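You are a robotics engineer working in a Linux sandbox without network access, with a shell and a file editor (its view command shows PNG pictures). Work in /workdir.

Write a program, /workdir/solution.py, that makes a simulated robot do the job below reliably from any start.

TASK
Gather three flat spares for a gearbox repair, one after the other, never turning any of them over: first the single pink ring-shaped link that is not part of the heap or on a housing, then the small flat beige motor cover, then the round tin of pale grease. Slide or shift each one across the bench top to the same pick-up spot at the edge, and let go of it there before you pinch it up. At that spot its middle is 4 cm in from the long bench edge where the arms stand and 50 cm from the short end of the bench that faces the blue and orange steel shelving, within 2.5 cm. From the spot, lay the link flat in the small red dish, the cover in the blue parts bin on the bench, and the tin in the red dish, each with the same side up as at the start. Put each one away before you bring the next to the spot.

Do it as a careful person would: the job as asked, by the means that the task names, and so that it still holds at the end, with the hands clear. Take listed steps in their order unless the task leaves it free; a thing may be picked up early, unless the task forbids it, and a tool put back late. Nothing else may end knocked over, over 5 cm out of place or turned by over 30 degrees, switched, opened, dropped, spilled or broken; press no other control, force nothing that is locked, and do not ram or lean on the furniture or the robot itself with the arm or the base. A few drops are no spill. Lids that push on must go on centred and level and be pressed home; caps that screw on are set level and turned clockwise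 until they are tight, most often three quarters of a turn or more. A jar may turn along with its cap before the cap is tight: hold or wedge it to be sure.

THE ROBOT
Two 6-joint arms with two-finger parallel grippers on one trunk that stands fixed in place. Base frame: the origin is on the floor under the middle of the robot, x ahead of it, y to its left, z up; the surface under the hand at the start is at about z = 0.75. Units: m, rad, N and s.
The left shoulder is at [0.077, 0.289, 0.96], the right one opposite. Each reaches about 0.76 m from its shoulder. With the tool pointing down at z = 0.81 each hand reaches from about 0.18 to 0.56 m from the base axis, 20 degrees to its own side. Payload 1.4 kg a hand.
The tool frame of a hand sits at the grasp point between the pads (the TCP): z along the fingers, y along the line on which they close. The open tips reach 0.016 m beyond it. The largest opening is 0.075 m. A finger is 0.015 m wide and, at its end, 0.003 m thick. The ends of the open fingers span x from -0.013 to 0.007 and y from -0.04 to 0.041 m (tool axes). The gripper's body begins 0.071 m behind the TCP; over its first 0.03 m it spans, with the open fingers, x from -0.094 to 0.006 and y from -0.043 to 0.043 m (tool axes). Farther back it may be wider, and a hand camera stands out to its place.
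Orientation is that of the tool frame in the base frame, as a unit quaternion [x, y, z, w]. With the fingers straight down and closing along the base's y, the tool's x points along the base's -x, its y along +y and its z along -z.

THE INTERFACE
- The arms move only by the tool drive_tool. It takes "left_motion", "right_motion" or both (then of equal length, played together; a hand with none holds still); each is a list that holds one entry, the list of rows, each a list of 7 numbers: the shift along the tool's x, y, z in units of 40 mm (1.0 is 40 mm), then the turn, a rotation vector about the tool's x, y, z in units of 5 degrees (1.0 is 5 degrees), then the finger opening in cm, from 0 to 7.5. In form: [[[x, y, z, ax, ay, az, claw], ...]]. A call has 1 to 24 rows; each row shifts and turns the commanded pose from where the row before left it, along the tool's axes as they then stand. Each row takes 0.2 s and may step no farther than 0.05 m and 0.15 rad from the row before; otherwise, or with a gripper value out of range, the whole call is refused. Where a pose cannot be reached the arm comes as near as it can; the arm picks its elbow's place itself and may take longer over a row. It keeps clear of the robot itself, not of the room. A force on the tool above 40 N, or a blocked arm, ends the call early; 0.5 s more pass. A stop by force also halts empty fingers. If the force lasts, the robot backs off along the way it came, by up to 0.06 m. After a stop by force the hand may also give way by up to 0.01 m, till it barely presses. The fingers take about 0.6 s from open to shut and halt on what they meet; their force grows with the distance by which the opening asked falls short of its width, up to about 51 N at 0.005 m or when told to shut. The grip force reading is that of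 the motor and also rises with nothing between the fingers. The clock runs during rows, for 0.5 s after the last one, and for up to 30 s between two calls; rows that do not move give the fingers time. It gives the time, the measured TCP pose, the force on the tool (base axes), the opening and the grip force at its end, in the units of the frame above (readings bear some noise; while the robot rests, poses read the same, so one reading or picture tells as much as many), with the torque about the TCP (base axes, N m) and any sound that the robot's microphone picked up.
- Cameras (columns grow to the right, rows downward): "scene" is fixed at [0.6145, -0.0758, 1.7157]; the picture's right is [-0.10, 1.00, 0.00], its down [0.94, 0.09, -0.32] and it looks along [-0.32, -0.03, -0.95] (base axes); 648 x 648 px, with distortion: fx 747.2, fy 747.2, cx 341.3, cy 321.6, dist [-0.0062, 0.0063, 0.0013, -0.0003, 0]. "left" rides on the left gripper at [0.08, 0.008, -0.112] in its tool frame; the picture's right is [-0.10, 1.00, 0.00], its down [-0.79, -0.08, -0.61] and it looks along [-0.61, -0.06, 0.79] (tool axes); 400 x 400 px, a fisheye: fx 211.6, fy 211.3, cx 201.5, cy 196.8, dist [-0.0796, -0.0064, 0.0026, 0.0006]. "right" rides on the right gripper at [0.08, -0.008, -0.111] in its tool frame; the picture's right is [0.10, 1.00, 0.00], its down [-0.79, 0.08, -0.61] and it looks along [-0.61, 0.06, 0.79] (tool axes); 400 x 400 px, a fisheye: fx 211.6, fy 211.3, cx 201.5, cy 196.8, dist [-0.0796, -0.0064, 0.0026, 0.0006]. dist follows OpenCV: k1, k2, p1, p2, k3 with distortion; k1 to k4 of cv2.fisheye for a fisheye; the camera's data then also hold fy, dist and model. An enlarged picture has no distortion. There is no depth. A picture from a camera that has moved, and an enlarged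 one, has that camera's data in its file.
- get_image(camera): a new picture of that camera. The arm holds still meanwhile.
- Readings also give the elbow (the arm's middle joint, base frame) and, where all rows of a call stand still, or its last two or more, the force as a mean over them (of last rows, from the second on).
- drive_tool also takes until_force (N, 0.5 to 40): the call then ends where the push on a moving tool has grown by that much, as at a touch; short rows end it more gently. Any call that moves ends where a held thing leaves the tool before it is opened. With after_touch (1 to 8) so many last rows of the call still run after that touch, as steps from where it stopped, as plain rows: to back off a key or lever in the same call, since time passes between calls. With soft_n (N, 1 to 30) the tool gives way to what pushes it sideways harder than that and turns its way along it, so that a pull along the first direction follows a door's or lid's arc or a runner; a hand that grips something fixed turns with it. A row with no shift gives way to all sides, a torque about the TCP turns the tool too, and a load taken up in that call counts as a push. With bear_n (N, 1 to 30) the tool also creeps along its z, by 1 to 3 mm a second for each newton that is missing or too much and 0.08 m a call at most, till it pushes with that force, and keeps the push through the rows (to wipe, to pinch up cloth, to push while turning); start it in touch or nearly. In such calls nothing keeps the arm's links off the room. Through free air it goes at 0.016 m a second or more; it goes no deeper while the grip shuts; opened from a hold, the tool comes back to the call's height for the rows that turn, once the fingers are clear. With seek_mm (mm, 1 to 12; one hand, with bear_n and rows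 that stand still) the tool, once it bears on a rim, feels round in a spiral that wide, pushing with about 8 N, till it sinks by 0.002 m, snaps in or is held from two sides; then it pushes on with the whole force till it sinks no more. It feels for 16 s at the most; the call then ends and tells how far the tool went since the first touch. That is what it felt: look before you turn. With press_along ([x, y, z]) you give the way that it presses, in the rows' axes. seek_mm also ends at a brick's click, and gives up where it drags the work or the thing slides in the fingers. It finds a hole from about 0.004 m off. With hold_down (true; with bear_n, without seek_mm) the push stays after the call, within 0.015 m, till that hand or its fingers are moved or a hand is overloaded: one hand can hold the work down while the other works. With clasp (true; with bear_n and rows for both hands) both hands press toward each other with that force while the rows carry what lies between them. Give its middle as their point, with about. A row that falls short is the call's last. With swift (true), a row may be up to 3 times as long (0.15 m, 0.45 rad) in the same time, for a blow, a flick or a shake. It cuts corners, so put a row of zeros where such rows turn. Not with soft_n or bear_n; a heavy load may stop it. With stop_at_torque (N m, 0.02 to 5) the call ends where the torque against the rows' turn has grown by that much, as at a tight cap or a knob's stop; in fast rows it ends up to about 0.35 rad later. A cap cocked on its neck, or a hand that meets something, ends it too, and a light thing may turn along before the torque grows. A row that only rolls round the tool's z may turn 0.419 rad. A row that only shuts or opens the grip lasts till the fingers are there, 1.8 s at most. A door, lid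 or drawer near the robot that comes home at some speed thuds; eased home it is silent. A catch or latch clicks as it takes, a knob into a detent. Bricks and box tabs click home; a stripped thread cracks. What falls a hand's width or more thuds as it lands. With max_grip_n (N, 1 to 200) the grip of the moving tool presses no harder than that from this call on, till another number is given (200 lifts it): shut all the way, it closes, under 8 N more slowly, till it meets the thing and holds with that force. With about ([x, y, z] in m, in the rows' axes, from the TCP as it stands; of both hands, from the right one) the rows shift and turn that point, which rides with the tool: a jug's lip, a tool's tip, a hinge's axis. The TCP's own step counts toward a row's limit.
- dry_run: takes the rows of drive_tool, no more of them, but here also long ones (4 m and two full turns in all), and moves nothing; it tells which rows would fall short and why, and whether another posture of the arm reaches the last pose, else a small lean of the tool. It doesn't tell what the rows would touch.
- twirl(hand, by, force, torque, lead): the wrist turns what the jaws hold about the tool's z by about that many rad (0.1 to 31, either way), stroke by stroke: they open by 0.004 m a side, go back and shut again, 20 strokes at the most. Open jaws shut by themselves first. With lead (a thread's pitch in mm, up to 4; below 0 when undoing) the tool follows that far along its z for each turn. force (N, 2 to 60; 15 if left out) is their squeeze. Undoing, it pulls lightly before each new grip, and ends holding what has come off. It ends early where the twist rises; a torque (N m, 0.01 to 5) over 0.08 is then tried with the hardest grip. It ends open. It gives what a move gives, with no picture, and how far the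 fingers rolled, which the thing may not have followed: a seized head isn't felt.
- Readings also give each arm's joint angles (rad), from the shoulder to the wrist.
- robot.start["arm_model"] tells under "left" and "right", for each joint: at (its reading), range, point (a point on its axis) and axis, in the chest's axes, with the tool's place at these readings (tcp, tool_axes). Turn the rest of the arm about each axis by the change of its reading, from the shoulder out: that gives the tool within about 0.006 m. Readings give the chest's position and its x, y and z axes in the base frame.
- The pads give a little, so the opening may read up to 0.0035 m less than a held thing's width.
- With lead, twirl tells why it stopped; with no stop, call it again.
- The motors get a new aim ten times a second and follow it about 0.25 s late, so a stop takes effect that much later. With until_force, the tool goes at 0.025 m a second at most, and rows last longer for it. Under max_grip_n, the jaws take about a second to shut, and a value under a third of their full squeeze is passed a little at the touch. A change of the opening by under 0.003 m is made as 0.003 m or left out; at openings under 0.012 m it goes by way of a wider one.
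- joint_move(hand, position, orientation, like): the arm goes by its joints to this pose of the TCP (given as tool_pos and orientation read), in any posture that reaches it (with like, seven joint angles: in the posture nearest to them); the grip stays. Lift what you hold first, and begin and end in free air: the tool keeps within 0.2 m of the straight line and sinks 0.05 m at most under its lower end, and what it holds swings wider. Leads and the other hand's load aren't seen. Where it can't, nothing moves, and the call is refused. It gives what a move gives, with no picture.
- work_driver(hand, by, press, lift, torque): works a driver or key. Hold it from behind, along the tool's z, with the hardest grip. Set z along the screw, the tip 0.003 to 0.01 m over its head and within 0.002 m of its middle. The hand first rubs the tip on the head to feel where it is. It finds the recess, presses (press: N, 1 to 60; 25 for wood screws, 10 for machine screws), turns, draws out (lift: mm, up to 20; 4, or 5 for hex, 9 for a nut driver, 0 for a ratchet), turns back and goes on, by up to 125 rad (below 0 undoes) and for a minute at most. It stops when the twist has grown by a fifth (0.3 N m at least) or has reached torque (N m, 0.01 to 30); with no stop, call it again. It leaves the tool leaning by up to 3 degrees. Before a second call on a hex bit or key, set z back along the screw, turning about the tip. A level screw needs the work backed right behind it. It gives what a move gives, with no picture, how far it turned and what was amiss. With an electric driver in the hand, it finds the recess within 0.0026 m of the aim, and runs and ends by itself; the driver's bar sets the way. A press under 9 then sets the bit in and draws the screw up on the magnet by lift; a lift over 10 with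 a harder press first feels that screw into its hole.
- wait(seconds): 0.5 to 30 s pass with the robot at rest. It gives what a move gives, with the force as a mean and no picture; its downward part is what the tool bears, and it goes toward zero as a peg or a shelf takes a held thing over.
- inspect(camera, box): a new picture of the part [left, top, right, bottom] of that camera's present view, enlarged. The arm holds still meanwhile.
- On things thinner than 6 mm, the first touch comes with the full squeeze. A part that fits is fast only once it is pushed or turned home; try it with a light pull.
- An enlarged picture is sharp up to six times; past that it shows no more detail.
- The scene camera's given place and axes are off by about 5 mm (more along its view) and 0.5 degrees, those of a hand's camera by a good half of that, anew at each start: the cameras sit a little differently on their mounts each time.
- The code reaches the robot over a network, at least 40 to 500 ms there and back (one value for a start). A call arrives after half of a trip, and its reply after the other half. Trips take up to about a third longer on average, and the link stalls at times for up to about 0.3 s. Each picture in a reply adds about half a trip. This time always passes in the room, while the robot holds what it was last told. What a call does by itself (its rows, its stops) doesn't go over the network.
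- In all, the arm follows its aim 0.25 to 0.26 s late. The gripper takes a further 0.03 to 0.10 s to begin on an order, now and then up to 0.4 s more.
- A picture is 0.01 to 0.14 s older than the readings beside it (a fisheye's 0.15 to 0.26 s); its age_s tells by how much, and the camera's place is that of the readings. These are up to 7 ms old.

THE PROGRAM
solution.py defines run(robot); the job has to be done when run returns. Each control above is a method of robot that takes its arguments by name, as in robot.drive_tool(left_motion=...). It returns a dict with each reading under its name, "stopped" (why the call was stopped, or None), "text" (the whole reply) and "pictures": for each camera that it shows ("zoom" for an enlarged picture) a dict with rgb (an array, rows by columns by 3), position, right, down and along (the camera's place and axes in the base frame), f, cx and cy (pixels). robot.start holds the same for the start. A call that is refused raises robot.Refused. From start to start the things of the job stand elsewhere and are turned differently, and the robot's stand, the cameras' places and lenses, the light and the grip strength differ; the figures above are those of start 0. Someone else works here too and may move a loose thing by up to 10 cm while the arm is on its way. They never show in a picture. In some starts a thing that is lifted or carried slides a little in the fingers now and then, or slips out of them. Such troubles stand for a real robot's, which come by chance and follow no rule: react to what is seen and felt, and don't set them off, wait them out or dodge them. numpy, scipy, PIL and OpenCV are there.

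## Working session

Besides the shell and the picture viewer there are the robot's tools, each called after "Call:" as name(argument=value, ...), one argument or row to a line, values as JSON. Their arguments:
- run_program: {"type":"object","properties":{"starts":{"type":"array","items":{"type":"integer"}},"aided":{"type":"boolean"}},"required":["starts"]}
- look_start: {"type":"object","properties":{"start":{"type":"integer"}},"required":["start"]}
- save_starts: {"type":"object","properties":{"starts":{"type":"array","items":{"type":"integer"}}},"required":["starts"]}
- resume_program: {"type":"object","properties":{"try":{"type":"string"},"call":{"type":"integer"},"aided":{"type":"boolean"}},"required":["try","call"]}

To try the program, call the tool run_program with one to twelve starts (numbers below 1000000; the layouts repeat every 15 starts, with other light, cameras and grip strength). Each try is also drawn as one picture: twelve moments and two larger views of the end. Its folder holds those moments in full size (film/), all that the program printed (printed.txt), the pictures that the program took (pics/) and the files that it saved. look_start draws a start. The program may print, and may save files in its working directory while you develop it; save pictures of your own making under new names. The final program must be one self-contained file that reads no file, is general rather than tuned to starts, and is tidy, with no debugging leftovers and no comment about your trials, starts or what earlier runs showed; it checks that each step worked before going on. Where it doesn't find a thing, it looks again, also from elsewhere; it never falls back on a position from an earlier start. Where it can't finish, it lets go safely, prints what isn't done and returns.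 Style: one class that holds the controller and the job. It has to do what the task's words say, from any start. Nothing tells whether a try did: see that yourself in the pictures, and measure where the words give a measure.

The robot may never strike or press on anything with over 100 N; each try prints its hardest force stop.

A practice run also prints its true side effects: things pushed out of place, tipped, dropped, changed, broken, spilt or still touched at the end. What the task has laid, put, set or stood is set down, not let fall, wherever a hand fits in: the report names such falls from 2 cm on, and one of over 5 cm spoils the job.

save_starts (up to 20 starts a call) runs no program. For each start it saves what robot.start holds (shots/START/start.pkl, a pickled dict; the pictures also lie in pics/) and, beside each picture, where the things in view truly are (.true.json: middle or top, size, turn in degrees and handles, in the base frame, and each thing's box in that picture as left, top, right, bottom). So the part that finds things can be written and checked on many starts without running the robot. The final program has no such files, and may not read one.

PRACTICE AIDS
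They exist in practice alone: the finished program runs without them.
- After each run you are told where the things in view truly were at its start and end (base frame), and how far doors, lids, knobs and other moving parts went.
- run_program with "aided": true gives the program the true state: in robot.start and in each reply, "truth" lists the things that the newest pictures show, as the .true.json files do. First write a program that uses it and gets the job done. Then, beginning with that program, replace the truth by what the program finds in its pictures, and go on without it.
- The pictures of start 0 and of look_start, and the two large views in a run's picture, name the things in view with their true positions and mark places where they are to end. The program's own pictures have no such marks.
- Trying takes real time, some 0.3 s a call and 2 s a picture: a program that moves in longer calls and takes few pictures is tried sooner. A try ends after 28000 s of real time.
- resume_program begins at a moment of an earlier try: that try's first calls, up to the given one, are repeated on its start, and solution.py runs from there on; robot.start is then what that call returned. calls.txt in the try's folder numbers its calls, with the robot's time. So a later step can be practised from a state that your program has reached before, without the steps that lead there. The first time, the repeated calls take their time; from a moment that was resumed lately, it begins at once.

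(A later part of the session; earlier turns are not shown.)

```bash
cd /workdir && ls && cat build.sh && wc -l p1_geometry.py p2_vision.py p3_job.py dev_tail.py && cat p1_geometry.py
```

```text
build.sh
cases
cstat.py
dev_tail.py
dump_align.py
ed.py
endpics.py
err.pkl
exp_head.py
exp_hook.py
exp_pinch.py
exp_skew.py
final_candidate_1.py
final_candidate_2.py
final_candidate_3.py
fitdims.py
judge.py
kin.py
lib.py
load.py
mkexp.py
old_solution_012.py
p1_geometry.py
p1_v1.py
p1_v2.py
p1_v3.py
p2_before_hull.py
p2_v3.py
p2_vision.py
p3_job.py
p3_v1.py
p3_v2.py
p3_v3.py
pic.py
pics
q.py
replay.py
runs
shots
solution.py
start0
summ.py
t_1034.py
t_align.py
t_align2.py
t_align3.py
t_bend.py
t_ch.py
t_col.py
t_corner.py
t_corner2.py
t_dark.py
t_dist.py
t_e2.py
t_edge.py
t_edge5.py
t_edge6.py
t_err.py
t_fitpic.py
t_handbox.py
t_held.py
t_hook.py
t_lag.py
t_link.py
t_mask.py
t_mc.py
t_mc2.py
t_note.py
t_note2.py
t_occl.py
t_occl2.py
t_pinch.py
t_pinch2.py
t_plan.py
t_rel.py
t_rel2.py
t_replay.py
t_replay2.py
t_ring.py
t_scene.py
t_share.py
t_skew.py
t_slideerr.py
t_slidefit.py
t_slips.py
t_stale.py
t_stale2.py
t_tin.py
t_tin2.py
t_tips.py
t_touch.py
t_wall.py
t_wall2.py
t_wedge.py
tile.py
trace.py
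v0.py
v1.py
view
vw.py
#!/bin/bash
cd /workdir
cat p1_geometry.py <(echo) p2_vision.py <(echo) p3_job.py > lib.py
if [ "$1" = final ]; then cp lib.py solution.py; else cat lib.py dev_tail.py > solution.py; fi
python -c "import ast;ast.parse(open('solution.py').read())" && wc -l solution.py
  324 p1_geometry.py
  367 p2_vision.py
  665 p3_job.py
   91 dev_tail.py
 1447 total
"""Gather a link, a motor cover and a grease tin by way of a pick-up spot at the bench edge.

The scene camera maps the bench. Each hand camera is fitted to that map, which tells where the
fingertips truly are. All positions are in the frame of that map.

A place (of a thing) is [x, y, z of its foot, yaw, side], where side is -1 for the mirror image.
A pose (of a hand) is [x, y, z of the fingertips, yaw, lean]. The hand's own axes are: toward the
heels of the wedge-shaped fingers, along the closing line, and up. A positive lean lifts the heels.
"""
import itertools
from types import SimpleNamespace

import cv2
import numpy as np
from scipy import ndimage
from scipy.optimize import least_squares
from scipy.spatial.transform import Rotation

# The job
ORDER = (("link", "dish"), ("cover", "bin"), ("tin", "dish"))
SPOT_FROM_EDGE = 0.04
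SPOT_FROM_END = 0.50
SPOT_TOLERANCE = 0.008
STEPS_PER_SPARE = 20

# The robot and its bench; the shelving stands off the bench's end on the robot's right
BENCH_Z = 0.75
TRAVEL_Z = BENCH_Z + 0.105
FLOOR_THICKNESS = 0.004
WALL_THICKNESS = 0.003
SIDES = {"left": 1, "right": -1}
PLATE_FRONT, PLATE_TOP = 0.17, 0.895
TIP_IN_TOOL = np.array([0.0015, 0.0, 0.016])
TIP_CORNER_IN_TOOL = np.array([0.0066, 0.0, 0.0157])
SIGHT_IN_TOOL = np.array([-0.52, 0.0, 0.85])
SIGHT_LINE = np.linspace([0, 0, 0.003], [-0.078, 0, 0.128], 25)
TIP_HALF_WIDTH, TIP_THICKNESS = 0.0055, 0.0035
HAND_TO_TOOL = np.diag([-1.0, 1.0, -1.0])
FULL_OPENING = 0.075
RELEASE_PLAY, SLIDE_PLAY = 0.006, 0.014
MAX_ROWS, MAX_SHIFT, MAX_TURN = 24, 0.045, 0.14
MAX_LAG, BLOCKED_LAG, TOUCH_LAG = 0.016, 0.013, 0.010
LANDING_SLACK = 0.012
FREE_LAG = np.array([0.007, 0.007, 0.006, 0.03, 0.03])

# Poses of the left hand; the right hand takes their mirror images
PARK_POSE = np.array([0.25, 0.45, 0.985, 0.0, 0.0])
OVERVIEW_POSE = np.array([0.30, 0.25, 0.99, 0.0, 0.1])
LOOK_POSES = np.array([[0.29, 0.33, 0.93, 0.0, 0.0], [0.31, 0.18, 0.91, -0.3, 0.0],
                       [0.42, 0.14, 0.98, 0.0, 0.5], [0.40, 0.0, 0.91, -0.4, 0.3]])

# Planning
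LEANS = np.radians([-20, -10, 0, 6, 12, 17, 22, 28])
STEEP_LEANS = np.radians([-28, 22, 28])
YAWS = np.radians(np.arange(-180, 180, 15))
SLIGHT_SKEWS, WIDE_SKEWS = np.radians([0, -11, 11, -22, 22]), np.radians([-45, 45, -68, 68, 90])
DETOURS = (0, 0.025, -0.025, 0.05, -0.05, 0.08, -0.08, 0.12, -0.12)
HOVER = 0.035
CARRY_ROOM = 0.018
RISK_LIMIT, RESCUE_COST, BLIND_COST = 16.0, 4.0, 4.0

# Seeing: the errors (shift, turn) of a hand's pose before and after calibration, and what makes a find sure
RAW_ERROR, FINE_ERROR = (0.02, 0.08), (0.006, 0.025)
SURE_OVERLAP, SURE_SUM, SURE_LEAD = 0.72, 1.45, 0.2


def rounded_box(length, width, radius, z, centre=(0.0, 0.0)):
    """Points round a level rectangle with rounded corners."""
    corners = []
    for quarter, sign in enumerate(((1, 1), (-1, 1), (-1, -1), (1, -1))):
        angle = (np.linspace(0, 1, 7) + quarter) * np.pi / 2
        middle = np.add(centre, np.multiply(sign, [length / 2 - radius, width / 2 - radius]))
        corners.append(middle + radius * np.c_[np.cos(angle), np.sin(angle)])
    flat = np.vstack(corners)
    return np.c_[flat, np.full(len(flat), z)]


def disc(radius, z, centre=(0.0, 0.0)):
    return rounded_box(2 * radius, 2 * radius, radius, z, centre)


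# size, foot, radius and height give a thing's bulk; body holds the corners of its coloured part.
# A spare is pinched across its width, turned by twist, hold ahead of its middle, with the tips at tip_height.
# The fingers come down at opening, may miss by leeway (along, across), squeeze with grip (N) and take one of
# the leans, of which lean_cost tells how much a steep one is to be avoided.
# rescue (opening, turns, leans) gets a spare out of a tight place: the link is hooked by the low corner of the
# shut fingertips in its ring, and the cover is pinched far askew or lengthwise.
THINGS = {
    "dish": SimpleNamespace(
        size=(0.100, 0.070), foot=(0.086, 0.056), radius=0.007, height=0.025, hollow=True,
        body=np.vstack([rounded_box(0.0995, 0.0695, 0.006, 0.025), rounded_box(0.086, 0.056, 0.006, 0)])),
    "bin": SimpleNamespace(
        size=(0.200, 0.150), foot=(0.192, 0.142), radius=0.007, height=0.075, hollow=True,
        body=np.vstack([rounded_box(0.199, 0.149, 0.006, 0.075), rounded_box(0.191, 0.141, 0.006, 0)])),
    "link": SimpleNamespace(
        size=(0.030, 0.0166), foot=(0.030, 0.0166), radius=0.004, height=0.003, hollow=False,
        body=np.vstack([disc(0.0039, 0.0015, (-0.0109, 0.0044)), disc(0.0027, 0.0015, (0.0121, 0.0056)),
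                        disc(0.0074, 0.0015, (0.0030, -0.0009)), disc(0.0074, 0.0015, (0.0052, 0.0007))]),
        twist=0.25, hold=0.004, tip_height=0.0, opening=0.028, leeway=(0.002, 0.004), grip=5, lean_cost=15.0,
        leans=LEANS[:-1], rescue=(0.0, YAWS, STEEP_LEANS)),
    "cover": SimpleNamespace(
        size=(0.056, 0.036), foot=(0.056, 0.036), radius=0.004, height=0.012, hollow=False,
        body=np.vstack([rounded_box(0.052, 0.035, 0.002, z) for z in (0.0045, 0.012)]),
        twist=0.0, hold=0.0, tip_height=0.003, opening=0.052, leeway=(0.006, 0.006), grip=6, lean_cost=2.0,
        leans=LEANS, rescue=(0.074, np.r_[WIDE_SKEWS, WIDE_SKEWS + np.pi], LEANS)),
    "tin": SimpleNamespace(
        size=(0.042, 0.042), foot=(0.042, 0.042), radius=0.021, height=0.020, hollow=False,
        body=disc(0.020, 0.0194),
        twist=0.0, hold=0.0, tip_height=0.008, opening=0.056, leeway=(0.004, 0.005), grip=7, lean_cost=2.0,
        leans=LEANS, rescue=None),
}
DISH_FLOOR, DISH_MOUTH = rounded_box(0.086, 0.056, 0.006, 0.006), rounded_box(0.092, 0.062, 0.006, 0.025)
JOINT_BULK = np.vstack([disc(0.045, z) for z in (0.0, 0.07)])


# ---------------------------------------------------------------- geometry

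def wrap(angle):
    return (angle + np.pi) % (2 * np.pi) - np.pi


def heading(yaw):
    return np.stack([np.cos(yaw), np.sin(yaw)], axis=-1)


def distance(a, b):
    """The level distance between two points, places or poses."""
    return float(np.hypot(a[0] - b[0], a[1] - b[1]))


def at_height(pose, z):
    return np.r_[pose[:2], z, pose[3:]]


def raised(pose, by):
    return at_height(pose, pose[2] + by)


def put(points, place):
    """Points of a thing, from its own frame to the map."""
    cos, sin = heading(place[3])
    return (points * [1, place[4], 1]) @ np.array([[cos, sin, 0], [-sin, cos, 0], [0, 0, 1]]) + place[:3]


def hand_axes(poses):
    """The hand's axes as matrix columns, for one pose or many."""
    return Rotation.from_euler("ZY", np.asarray(poses)[..., 3:5] * [1, -1]).as_matrix()


def at_poses(poses, points):
    """For each pose, where points that are given in the hand's axes lie in the map."""
    return poses[:, None, :3] + points @ hand_axes(poses).transpose(0, 2, 1)


def finger_points(gap):
    """Points that outline the fingers, in the hand's axes."""
    points = []
    for up in (0, 0.005, 0.010, 0.015, 0.021, 0.028, 0.036, 0.045, 0.055, 0.066, 0.082):
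        heel = np.interp(up, (0, 0.045, 0.057, 0.066), (TIP_HALF_WIDTH, 0.048, 0.064, 0.096))
        thickness = np.interp(up, (0, 0.027, 0.066, 0.082), (0.003, 0.0075, 0.029, 0.034))
        for ahead in np.linspace(-TIP_HALF_WIDTH, heel, 2 + int(heel / 0.012)):
            for across in (gap / 2, gap / 2 + thickness):
                points += [(ahead, across, up), (ahead, -across, up)]
    return np.array(points)


def hand_points(gap):
    """Points that outline the fingers, the gripper's body and its camera, in the hand's axes."""
    body = itertools.product(np.linspace(-0.006, 0.096, 7), np.linspace(-0.047, 0.047, 7), (0.082,))
    camera = itertools.product((-0.112, -0.094, -0.075), (-0.026, 0.026), (0.122, 0.145))
    return np.vstack([finger_points(gap), *body, *camera])


def in_hand(pose, place):
    """A place as seen from the fingertips, in level axes that turn with the hand."""
    cos, sin = heading(pose[3])
    x, y, z = place[:3] - pose[:3]
    return np.array([x * cos + y * sin, y * cos - x * sin, z, place[3] - pose[3], place[4]])


def under_hand(pose, held):
    """The place of a held spare; the reverse of in_hand."""
    return np.r_[put(held[None, :3], np.r_[pose[:4], 1])[0], pose[3] + held[3], held[4]]


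def load_outline(poses, name, held):
    """For each pose, points that cover the foot of a held spare."""
    thing = THINGS[name]
    rim = rounded_box(*thing.size, thing.radius, 0)[::2]
    foot = np.vstack([rim, (rim + np.roll(rim, 1, axis=0)) / 2, rim[::2] / 2, np.zeros(3)])
    return at_poses(poses * [1, 1, 1, 1, 0], put(foot, held))


def outline(poses, name, gap, held):
    """For each pose, points that outline the hand and the spare that it holds, if any."""
    points = at_poses(poses, hand_points(gap))
    return points if held is None else np.concatenate([points, load_outline(poses, name, held)], axis=1)


def box_distance(points, place, half_length, half_width, radius):
    """The level distance from a rounded rectangle at a place; below zero inside."""
    cos, sin = heading(place[3])
    x, y = points[..., 0] - place[0], points[..., 1] - place[1]
    along = np.abs(x * cos + y * sin) - half_length + radius
    across = np.abs(y * cos - x * sin) - half_width + radius
    return prism_distance(along, across) - radius


def prism_distance(beside, above):
    return np.hypot(np.maximum(beside, 0), np.maximum(above, 0)) + np.minimum(np.maximum(beside, above), 0)


def lies_in(points, container, place):
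    thing = THINGS[container]
    return box_distance(np.asarray(points), place, thing.size[0] / 2, thing.size[1] / 2, thing.radius) < 0


def room_for(poses, points, places):
    """For each pose, the distance of its points from the nearest thing or container wall; below zero within.

    To be safe, a container's corners count as sharp from outside and as round from inside.
    """
    room = np.full(len(poses), 0.05)
    for name, place in places.items():
        thing = THINGS[name]
        near = np.linalg.norm(poses[:, :2] - place[:2], axis=1) < thing.size[0] + 0.1
        low = points[near][:, points[..., 2].min(axis=0) < place[2] + thing.height + 0.03]
        if low.size:
            up = low[..., 2] - place[2]
            inside = (lies_in(poses[near], name, place) & thing.hollow)[:, None]
            share = np.where(inside, np.clip(up / thing.height, 0, 1), 1)
            halves = [(foot + (top - foot) * share) / 2 for foot, top in zip(thing.foot, thing.size)]
            radius = inside * thing.radius if thing.hollow else thing.radius
            beside = box_distance(low, place, *halves, radius)
            beside = np.where(inside, -beside - WALL_THICKNESS, beside)
            room[near] = np.minimum(room[near], prism_distance(beside, up - thing.height).min(axis=1))
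    return room


def has_moved(name, place, other, by):
    """Whether two places of a thing differ by more than a distance, at its middle or by a turn at its ends."""
    symmetry = {"link": 1, "tin": 0}.get(name, 2)
    turn = abs(wrap(symmetry * (place[3] - other[3]))) / max(symmetry, 1)
    return max(distance(place, other), turn * THINGS[name].size[0] / 2) > by


def pinch_pose(name, place, yaw, lean):
    """The hand's pose for pinching a spare at a place; leaning tips meet a thin one only near their low corner."""
    thing = THINGS[name]
    corner = 1.75 * TIP_HALF_WIDTH * lean - 0.001 if thing.tip_height == 0 else 0
    z = place[2] + thing.tip_height + TIP_HALF_WIDTH * abs(np.sin(lean))
    return np.r_[place[:2] + thing.hold * heading(place[3]) + corner * heading(yaw), z, yaw, lean]


def poses_over(points, yaws, lean, held):
    """The hand's poses, at each of the yaws, that bring the foot of a held spare to each of the points."""
    offsets = np.array([put(held[None, :3], np.array([0, 0, 0, yaw, 1]))[0] for yaw in yaws])
    tips = (np.atleast_2d(points)[:, None] - offsets).reshape(-1, 3)
    return np.c_[tips, np.resize(yaws, len(tips)), np.full(len(tips), lean)]


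def between(start, end, step):
    """Evenly spaced poses after start, up to end; a turn counts as much as a shift at 0.12 m."""
    change = end - start
    count = int(max(np.linalg.norm(change[:3]), 0.12 * np.linalg.norm(change[3:])) / step) + 1
    return start + np.outer(np.arange(1, count + 1) / count, change)


def shortfall(value, wanted, unit):
    """A cost that grows as a value falls short of what is wanted."""
    return (np.maximum(wanted - value, 0) / unit) ** 2


def aloft(poses):
    """Poses brought up to the height of travel, with the heels no lower than the tips."""
    return np.maximum(poses, [-np.inf, -np.inf, TRAVEL_Z, -np.inf, 0])


def joint_points(model, chest, angles):
    """Where an arm's joints are at given angles, from the shoulder out."""
    points, axes = np.add(model["point"], chest), np.array(model["axis"])
    for joint, change in enumerate(np.subtract(angles, model["at"])):
        turn = Rotation.from_rotvec(axes[joint] * change)
        points[joint:] = points[joint] + turn.apply(points[joint:] - points[joint])
        axes[joint:] = turn.apply(axes[joint:])
    return points


def arm_shape(model, chest):
    """The lengths and the wrist's limit that decide an arm's reach, from its joint model."""
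    points, axes = np.array(model["point"]), np.array(model["axis"])
    wrist = points[6] + axes[6] * ((points[5] - points[6]) @ axes[6])
    links = np.array([points[3] - points[1], points[4] - points[3], wrist - points[4]])
    lengths = np.linalg.norm(links, axis=1)
    return SimpleNamespace(
        base=points[0, :2] + chest[:2],
        shoulder=(distance(points[1], points[0]), points[1, 2] + chest[2]),
        lengths=lengths,
        wrist=HAND_TO_TOOL @ (np.array(model["tool_axes"]) @ (wrist - model["tcp"]) - TIP_IN_TOOL),
        max_bend=np.arccos(links[1] @ links[2] / lengths[1:].prod()) + model["range"][4][1] - model["at"][4])


def posture(arm, poses):
    """For each pose: the share of its full length to which an arm stretches, and its wrist's bend and roll."""
    shape, axes = arm.shape, arm.turn.T @ hand_axes(poses)
    upper, fore, last = shape.lengths
    wrist = poses[:, :3] - arm.shift + axes @ shape.wrist
    outward = wrist[:, :2] - shape.base
    radius = np.linalg.norm(outward, axis=1)
    tilt = np.arctan2((axes[:, :2, 2] * outward).sum(axis=1) / radius, axes[:, 2, 2])
    out, up = radius + last * np.sin(tilt) - shape.shoulder[0], wrist[:, 2] + last * np.cos(tilt) - shape.shoulder[1]
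    span = np.hypot(out, up)
    dip = np.arccos(np.minimum((fore ** 2 + span ** 2 - upper ** 2) / (2 * fore * span), 1)) - np.arctan2(up, out)
    yaws = poses[:, 3] - np.arctan2(arm.turn[1, 0], arm.turn[0, 0])
    return span / (upper + fore), np.pi / 2 + tilt - dip, yaws - np.arctan2(outward[:, 1], outward[:, 0])


def strain(arm, poses, rise):
    """For each pose, a cost for coming near the arm's limits: there, after a plumb rise, or aloft."""
    stretch, _, roll = posture(arm, poses)
    bend = posture(arm, poses + [0, 0, rise, 0, 0])[1]
    return (shortfall(1 - stretch, 0.07, 0.02) + shortfall(1 - posture(arm, aloft(poses))[0], 0.04, 0.015)
            + shortfall(arm.shape.max_bend - bend, 0.13, 0.025)
            + shortfall(-np.abs(roll), -np.radians(92), np.radians(7)))
```

```bash
cd /workdir && cat p2_vision.py
```

```text
# ---------------------------------------------------------------- pictures

def make_view(picture):
    """A picture with its lens, its pose and its colours measured against the bench top's."""
    view = SimpleNamespace(
        position=np.array(picture["position"], float),
        axes=Rotation.from_matrix(np.column_stack([picture[k] for k in ("right", "down", "along")])).as_matrix(),
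        focal=np.array([picture["f"], picture.get("fy", picture["f"])], float),
        centre=np.array([picture["cx"], picture["cy"]], float) - 0.5,
        fisheye=picture.get("model") == "fisheye",
        dist=np.array(picture.get("dist", np.zeros(5)), float))
    colour = np.log(np.asarray(picture["rgb"], np.float32) + 4)
    colour -= bench_colour(view, colour)
    view.red, view.blue = colour[..., 0] - colour[..., 1], colour[..., 2] - colour[..., 1]
    view.light, view.white = np.exp(colour.max(axis=2)), np.exp(colour.min(axis=2))
    view.tint = np.hypot(view.red, view.blue)
    view.hidden = (view.tint < 0.22) & (view.light < 0.42)
    return view


def bench_colour(view, colour):
    """The typical logarithmic colour of the well-lit bench top in a picture."""
    rows, columns = np.mgrid[2:colour.shape[0]:5, 2:colour.shape[1]:5].reshape(2, -1)
    hits = on_level(view, np.c_[columns, rows], BENCH_Z)
    near = (hits[:, 0] > 0.2) & (hits[:, 0] < 0.75) & (np.abs(hits[:, 1]) < 0.5)
    samples = colour[rows, columns][near if near.sum() > 100 else slice(None)]
    white = np.zeros(3, np.float32)
    for spread in (0.38, 0.12):
        plain = samples[np.ptp(samples - white, axis=1) < spread]
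        if len(plain) < 20:
            break
        white = np.median(plain[plain[:, 1] >= np.percentile(plain[:, 1], 60)], axis=0)
    return white


def project(view, points):
    """The pixels at which points of the map appear."""
    local = (np.atleast_2d(points) - view.position) @ view.axes
    if view.fisheye:
        radius = np.hypot(local[:, 0], local[:, 1]) + 1e-12
        angle = np.arctan2(radius, local[:, 2])
        bent = angle * np.polyval([*view.dist[::-1], 1], angle ** 2)
        flat = local[:, :2] * (bent / radius)[:, None]
    else:
        flat = cv2.projectPoints(local, np.zeros(3), np.zeros(3), np.eye(3), view.dist)[0][:, 0]
    return flat * view.focal + view.centre


def rays(view, pixels):
    """Unit directions in the map through pixels."""
    if len(pixels) == 0:
        return np.zeros((0, 3))
    flat = (np.asarray(pixels, float) - view.centre) / view.focal
    if view.fisheye:
        angle = bent = np.hypot(flat[:, 0], flat[:, 1]) + 1e-12
        for _ in range(12):
            angle = bent / np.polyval([*view.dist[::-1], 1], np.minimum(angle, 1.6) ** 2)
        local = np.c_[flat * (np.sin(angle) / bent)[:, None], np.cos(angle)]
    else:
        local = np.c_[cv2.undistortPoints(flat[:, None], np.eye(3), view.dist)[:, 0], np.ones(len(flat))]
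    return local / np.linalg.norm(local, axis=1, keepdims=True) @ view.axes.T


def on_level(view, pixels, z):
    """Where the rays through pixels meet a level; far off for those that do not."""
    directions = rays(view, pixels)
    return view.position + directions * ((z - view.position[2]) / np.minimum(directions[:, 2], -1e-3))[:, None]


def move_view(view, pivot, shift, turn):
    view.position, view.axes = pivot + shift + turn @ (view.position - pivot), turn @ view.axes


def box_round(view, point, half):
    """The square part of a picture that shows what lies within a distance of a point."""
    limits = np.array(view.light.shape[::-1]) - 1
    reach = min(half * view.focal[0] / np.linalg.norm(point - view.position), limits.min() / 2)
    middle = np.clip(project(view, point)[0], reach, limits - reach)
    return [int(value) for value in (*(middle - reach), *(middle + reach))]


def sample(image, pixels, beyond):
    return ndimage.map_coordinates(image, [pixels[:, 1], pixels[:, 0]], order=1, cval=beyond, output=float)


def hull_of(corners, eye):
    """Those corners of a convex body that make its outline as seen from above, in order."""
    offsets = corners - eye
    return corners[cv2.convexHull(np.float32(offsets[:, :2] / offsets[:, 2:]), returnPoints=False)[:, 0]]


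def miss_angles(corners, eye, directions):
    """By what angle each ray passes a convex body; below zero where it hits."""
    offsets = hull_of(corners, eye) - eye
    normals = np.cross(offsets, np.roll(offsets, 1, axis=0))
    lengths = np.linalg.norm(normals, axis=1)
    normals = normals[lengths > 1e-9] / lengths[lengths > 1e-9, None]
    normals *= -np.sign(normals @ offsets.mean(axis=0))[:, None]
    return (directions @ normals.T).max(axis=1)


def contour_of(view, body, place):
    """Pixels round a convex body at a place, also beyond the picture."""
    hull = hull_of(put(body, place), view.position)
    border = np.linspace(hull, np.roll(hull, -1, axis=0), 4, endpoint=False, axis=1).reshape(-1, 3)
    return np.float32(np.clip(project(view, border), -2000, 2000))


def mask_of(view, contour):
    return cv2.fillPoly(np.zeros(view.light.shape, np.uint8), [np.int32(np.round(contour * 16))], 1, shift=4) > 0


def silhouette(view, body, place):
    return mask_of(view, contour_of(view, body, place))


def spanned_by(view, points):
    """The mask of the part of a picture that some points span."""
    return mask_of(view, cv2.convexHull(np.float32(np.clip(project(view, points), -20000, 20000)))[:, 0])


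def colour_match(view, name, places):
    """An image that exceeds 1 where a pixel has the thing's colour."""
    red, blue = view.red, view.blue
    if name == "bin":
        return np.where(blue > 0.1, blue - red, 0) / 0.4
    if name in ("dish", "link"):
        redness = np.where(blue > -0.5 * red - 0.05, red, 0)
        if name == "dish":
            return redness / 0.33
        match = redness / 0.18
        if "dish" in places:
            match[ndimage.binary_dilation(silhouette(view, THINGS["dish"].body, places["dish"]), np.ones((3, 3)))] = 0
            floor = silhouette(view, DISH_FLOOR, places["dish"]) & silhouette(view, DISH_MOUTH, places["dish"])
            floor &= red > 0.5
            if floor.any():
                match[floor] = (cv2.GaussianBlur(blue, (0, 0), 0.6)[floor] - np.median(blue[floor])) / 0.055
        return match
    yellowness = np.where((blue < 0.03 - red) & (view.light > 0.3), red - blue, 0)
    if name == "cover":
        on_blue = "bin" in places and silhouette(view, THINGS["bin"].body, places["bin"])
        return yellowness / np.where(on_blue, 0.14, 0.32)
    deep = cv2.dilate(cv2.erode(np.uint8(yellowness > 0.38), np.ones((3, 3))), np.ones((9, 9))) > 0
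    return np.where(deep, 0, yellowness) / 0.14


def colour_blobs(view, name, places):
    """The patches of a thing's colour: each one's mask, and the part of its border that is in plain sight."""
    match = np.float32(colour_match(view, name, places))
    labels, _ = ndimage.label(match > 1, np.ones((3, 3)))
    unclear = cv2.dilate(np.uint8(view.hidden), np.ones((5, 5)), borderType=cv2.BORDER_CONSTANT, borderValue=1)
    for label, (rows, columns) in enumerate(ndimage.find_objects(labels), 1):
        if np.count_nonzero(labels[rows, columns] == label) < 20:
            continue
        window = np.s_[max(rows.start - 2, 0):rows.stop + 2, max(columns.start - 2, 0):columns.stop + 2]
        own = np.where(np.isin(labels[window], (0, label)), np.minimum(match[window], 2), 0)
        fine = cv2.resize(np.float32(own), None, fx=4, fy=4, interpolation=cv2.INTER_LINEAR) > 1
        contours = cv2.findContours(np.uint8(fine), cv2.RETR_EXTERNAL, cv2.CHAIN_APPROX_NONE)[0]
        if not contours:
            continue
        contour = max(contours, key=len)[:, 0]
        hull = cv2.convexHull(contour)[:, 0]
        on_hull = cv2.polylines(np.zeros(fine.shape, np.uint8), [hull], True, 1, 12)[contour[:, 1], contour[:, 0]] > 0
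        hull, plain = [(points + 0.5) / 4 - 0.5 + [window[1].start, window[0].start]
                       for points in (hull, hull if name == "link" else contour[on_hull])]
        if name not in ("link", "tin"):
            plain = plain[sample(unclear, plain, 1) < 0.5]
        if len(plain) >= 6:
            mask = mask_of(view, hull)
            yield SimpleNamespace(mask=mask, border=hull, plain=plain[::1 + len(plain) // 80],
                                  solidity=np.mean(match[mask] > 1))


def fit_place(view, name, guess, pixels):
    """The place near a guess at which a thing's outline runs through the pixels, and the misfit in pixels."""
    directions = rays(view, pixels)

    def place_for(change):
        return guess + [change[0], change[1], 0, change[2], 0]

    def misfit(change):
        angles = miss_angles(put(THINGS[name].body, place_for(change)), view.position, directions)
        return np.r_[angles * view.focal[0], change * [30, 30, 1]]

    fit = least_squares(misfit, np.zeros(3), loss="soft_l1", x_scale=[0.005, 0.005, 0.2], max_nfev=25)
    return place_for(fit.x * [1, 1, name != "tin"]), float(np.mean(np.abs(fit.fun[:-3])))


def overlap(view, name, place, blob):
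    """How well a blob and a thing at a place cover each other, from 0 to 1, leaving out what is hidden."""
    expected = silhouette(view, THINGS[name].body, place)
    return np.count_nonzero(expected & blob.mask) / np.count_nonzero(blob.mask | (expected & ~view.hidden))


def container_at(point, places):
    """The name of the container that a point lies in, or None."""
    return next((name for name, place in places.items() if THINGS[name].hollow and lies_in(point, name, place)), None)


def find(view, name, places):
    """The blobs near the robot that may be a thing, each with the place that fits it best.

    overlap tells how well they cover each other, and share how much of the thing would be in sight there.
    A find is sure if both are high and, for a container, if it would fit clearly worse crosswise.
    """
    thing = THINGS[name]
    for blob in colour_blobs(view, name, places):
        flat = on_level(view, blob.border, BENCH_Z + thing.height)
        middle, sides, angle = cv2.minAreaRect(np.float32(flat[:, :2]))
        if not (0.15 < middle[0] < 0.8 and abs(middle[1]) < 0.5 and 0.6 < max(sides) / thing.size[0] < 1.7):
            continue
        if name == "link" and blob.solidity > 0.92:
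            continue
        yaw = np.radians(angle + 90 * (sides[0] < sides[1]))
        turns = {"link": (0, np.pi), "tin": (0,)}.get(name, (0, np.pi / 2))
        z = BENCH_Z + FLOOR_THICKNESS * bool(not thing.hollow and container_at(middle, places))
        fits = [fit_place(view, name, np.array([*middle, z, yaw + turn, side]), blob.plain)
                for turn in turns for side in ((1, -1) if name == "link" else (1,))]
        blob.place, *rivals = [place for place, _ in sorted(fits, key=lambda fit: fit[1])]
        blob.overlap = overlap(view, name, blob.place, blob)
        contour = contour_of(view, thing.body, blob.place)
        expected = mask_of(view, contour)
        blob.share = np.count_nonzero(expected & ~view.hidden) / cv2.contourArea(contour)
        lead = blob.overlap - overlap(view, name, rivals[0], blob) if thing.hollow else 1
        blob.sure = blob.overlap > SURE_OVERLAP and blob.overlap + blob.share > SURE_SUM and lead > SURE_LEAD
        if np.count_nonzero(expected & blob.mask) > 0.4 * np.count_nonzero(expected):
            yield blob


def trace_edge(view, starts, way):
    """Pixels at which the bench top ends, going from each start along a way."""
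    shares = np.linspace(0, 1, int(np.linalg.norm(way) / 0.0005))
    pixels = []
    for start in starts:
        path = project(view, np.c_[start + np.outer(shares, way), np.full(len(shares), BENCH_Z)])
        run = np.r_[0, np.cumsum(np.linalg.norm(np.diff(path, axis=0), axis=1))]
        path = np.stack([np.interp(np.arange(0, run[-1], 0.5), run, axis) for axis in path.T], axis=1)
        if len(path) < 40:
            continue
        white = np.where(sample(view.tint, path, 1) < 0.3, sample(view.white, path, np.nan), np.nan)
        windows = np.lib.stride_tricks.sliding_window_view(white, 24)
        inner, outer = windows[:, :8].min(axis=1), windows[:, 13:].max(axis=1)
        drops = np.nonzero((inner > 0.6) & (outer < 0.84 * inner) & np.isfinite(windows).all(axis=1))[0]
        if len(drops):
            fall = windows[drops[0], 6:18]
            half = (fall[0] + fall.min()) / 2
            step = int(np.argmax(fall < half))
            past = (half - fall[step]) / max(fall[step - 1] - fall[step], 1e-6)
            index = drops[0] + 6 + step
            pixels.append(path[index] + past * (path[index - 1] - path[index]))
    return np.reshape(pixels, (-1, 2))


def in_line(along, across, max_slope, band):
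    """The mask of the points on the straight line that most of them keep to; empty if these are few."""
    best = np.zeros(len(along), bool)
    for i, j in itertools.combinations(range(0, len(along), 1 + len(along) // 60), 2):
        if abs(along[j] - along[i]) > 0.04:
            slope = (across[j] - across[i]) / (along[j] - along[i])
            close = np.abs(across - across[i] - slope * (along - along[i])) < band
            if abs(slope) < max_slope and close.sum() > best.sum():
                best = close
    return best & (best.sum() >= 8)


def long_edge_pixels(view, edge=None):
    """Pixels on the straight bench edge at which the arms stand; near that edge, once it is known."""
    pixels = trace_edge(view, [(0.42, y) for y in np.arange(-0.46, 0.5, 0.012)], np.array([-0.28, 0]))
    pixels = pixels[np.abs(on_level(view, pixels, PLATE_TOP)[:, 0] - PLATE_FRONT) > 0.012]
    if edge is not None:
        pixels = pixels[np.abs((on_level(view, pixels, BENCH_Z) - edge[0])[:, :2] @ edge_axes(edge)[0]) < 0.02]
    points = on_level(view, pixels, BENCH_Z)
    return pixels[in_line(points[:, 1], points[:, 0], 0.2, 0.003)]


def find_long_edge(views):
    """Two points of the bench edge at which the arms stand, or None."""
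    points = np.vstack([on_level(view, long_edge_pixels(view), BENCH_Z) for view in views])
    points = points[in_line(points[:, 1], points[:, 0], 0.1, 0.004)]
    if len(points) < 40:
        return None
    line = np.polyfit(points[:, 1], points[:, 0], 1)
    return np.array([[np.polyval(line, y), y, BENCH_Z] for y in (-0.3, 0.3)])


def edge_axes(edge):
    """Unit directions into the bench and along its long edge, to the left."""
    along = (edge[1] - edge[0])[:2] / distance(edge[1], edge[0])
    return np.array([along[1], -along[0]]), along


def find_corner(views, edge):
    """Where the long edge meets the short end on the robot's right, or None."""
    inward, along = edge_axes(edge)
    starts = [edge[0, :2] + inset * inward for inset in np.arange(0.02, 0.25, 0.008)]
    points = np.vstack([on_level(view, trace_edge(view, starts, -0.45 * along), BENCH_Z) for view in views])
    offsets = points[:, :2] - edge[0, :2]
    offsets = offsets[in_line(offsets @ inward, offsets @ along, 0.05, 0.006)]
    if len(offsets) < 18:
        return None
    return edge[0, :2] + along * np.mean(offsets @ along)


def borders_like(view, name, places):
    """The rays through the plain border of each blob that has about the colour and the size of a thing."""
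    area = np.count_nonzero(silhouette(view, THINGS[name].body, places[name]))
    return [rays(view, blob.plain) for blob in colour_blobs(view, name, places)
            if 0.15 * area < np.count_nonzero(blob.mask) < 2.2 * area]


def fit_camera(view, pivot, places, edge, spread):
    """The shift and the turn about a pivot that make a view agree with the map, and the landmarks that agree.

    spread is the shift and the turn to be expected. Landmarks are matched anew as the fit gets finer.
    """
    bodies = {name: put(THINGS[name].body, place) for name, place in places.items()}
    sights = {name: borders_like(view, name, places) for name in places}
    if edge is not None and len(pixels := long_edge_pixels(view, edge)):
        sights["edge"] = [rays(view, pixels)]

    def misses(change, name, directions):
        turn = Rotation.from_rotvec(change[3:]).as_matrix()
        eye = pivot + change[:3] + turn @ (view.position - pivot)
        if name in bodies:
            return miss_angles(bodies[name], eye, directions @ turn.T) * view.focal[0]
        normal = np.cross(*(edge - eye))
        return directions @ turn.T @ normal / np.linalg.norm(normal) * view.focal[0]

    def misfit(change, matches, scale):
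        every = [misses(change, *match) / scale for match in matches.items()]
        damped = [np.sign(miss) * np.sqrt(np.log1p(miss ** 2) * 24 / max(len(miss), 30)) for miss in every]
        return np.concatenate([*damped, change / np.repeat(spread, 3)])

    change = np.zeros(6)
    for gate, scale in ((32, 8), (9, 3), (3, 1.2), (1, 0.7)):
        matches = {}
        for name, borders in sights.items():
            offsets = [np.percentile(np.abs(misses(change, name, border)), 35) for border in borders]
            if min(offsets, default=gate) < gate:
                matches[name] = borders[np.argmin(offsets)]
        steps = np.repeat([0.005, 0.03], 3)
        change = least_squares(misfit, change, args=(matches, scale), x_scale=steps, max_nfev=20).x
    return change[:3], Rotation.from_rotvec(change[3:]).as_matrix(), list(matches)


def camera_from_fingertips(view, tool_axes, gap):
    """The hand camera's position in its tool frame, from the two fingertips in its picture, or None."""
    labels, _ = ndimage.label(cv2.morphologyEx(np.uint8(view.hidden), cv2.MORPH_OPEN, np.ones((3, 3))))
    rows, columns = np.nonzero(np.isin(labels, labels[-1][labels[-1] > 0]))
    if len(rows) < 100:
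        return None
    directions = rays(view, np.c_[columns, rows]) @ tool_axes
    pitch = np.arctan2(directions[:, 0], directions[:, 2])
    across = directions[:, 1] / np.hypot(directions[:, 0], directions[:, 2])
    tips = []
    for finger in (across < 0, across > 0):
        if finger.sum() < 50:
            return None
        end = finger & (pitch > pitch[finger].max() - 0.006)
        tips.append((pitch[finger].max(), across[end].mean()))
    (pitch_a, across_a), (pitch_b, across_b) = tips
    if abs(pitch_a - pitch_b) > 0.015:
        return None
    reach, pitch = (gap + TIP_THICKNESS) / (across_b - across_a), (pitch_a + pitch_b) / 2
    return TIP_CORNER_IN_TOOL - reach * np.array([np.sin(pitch), (across_a + across_b) / 2, np.cos(pitch)])
```

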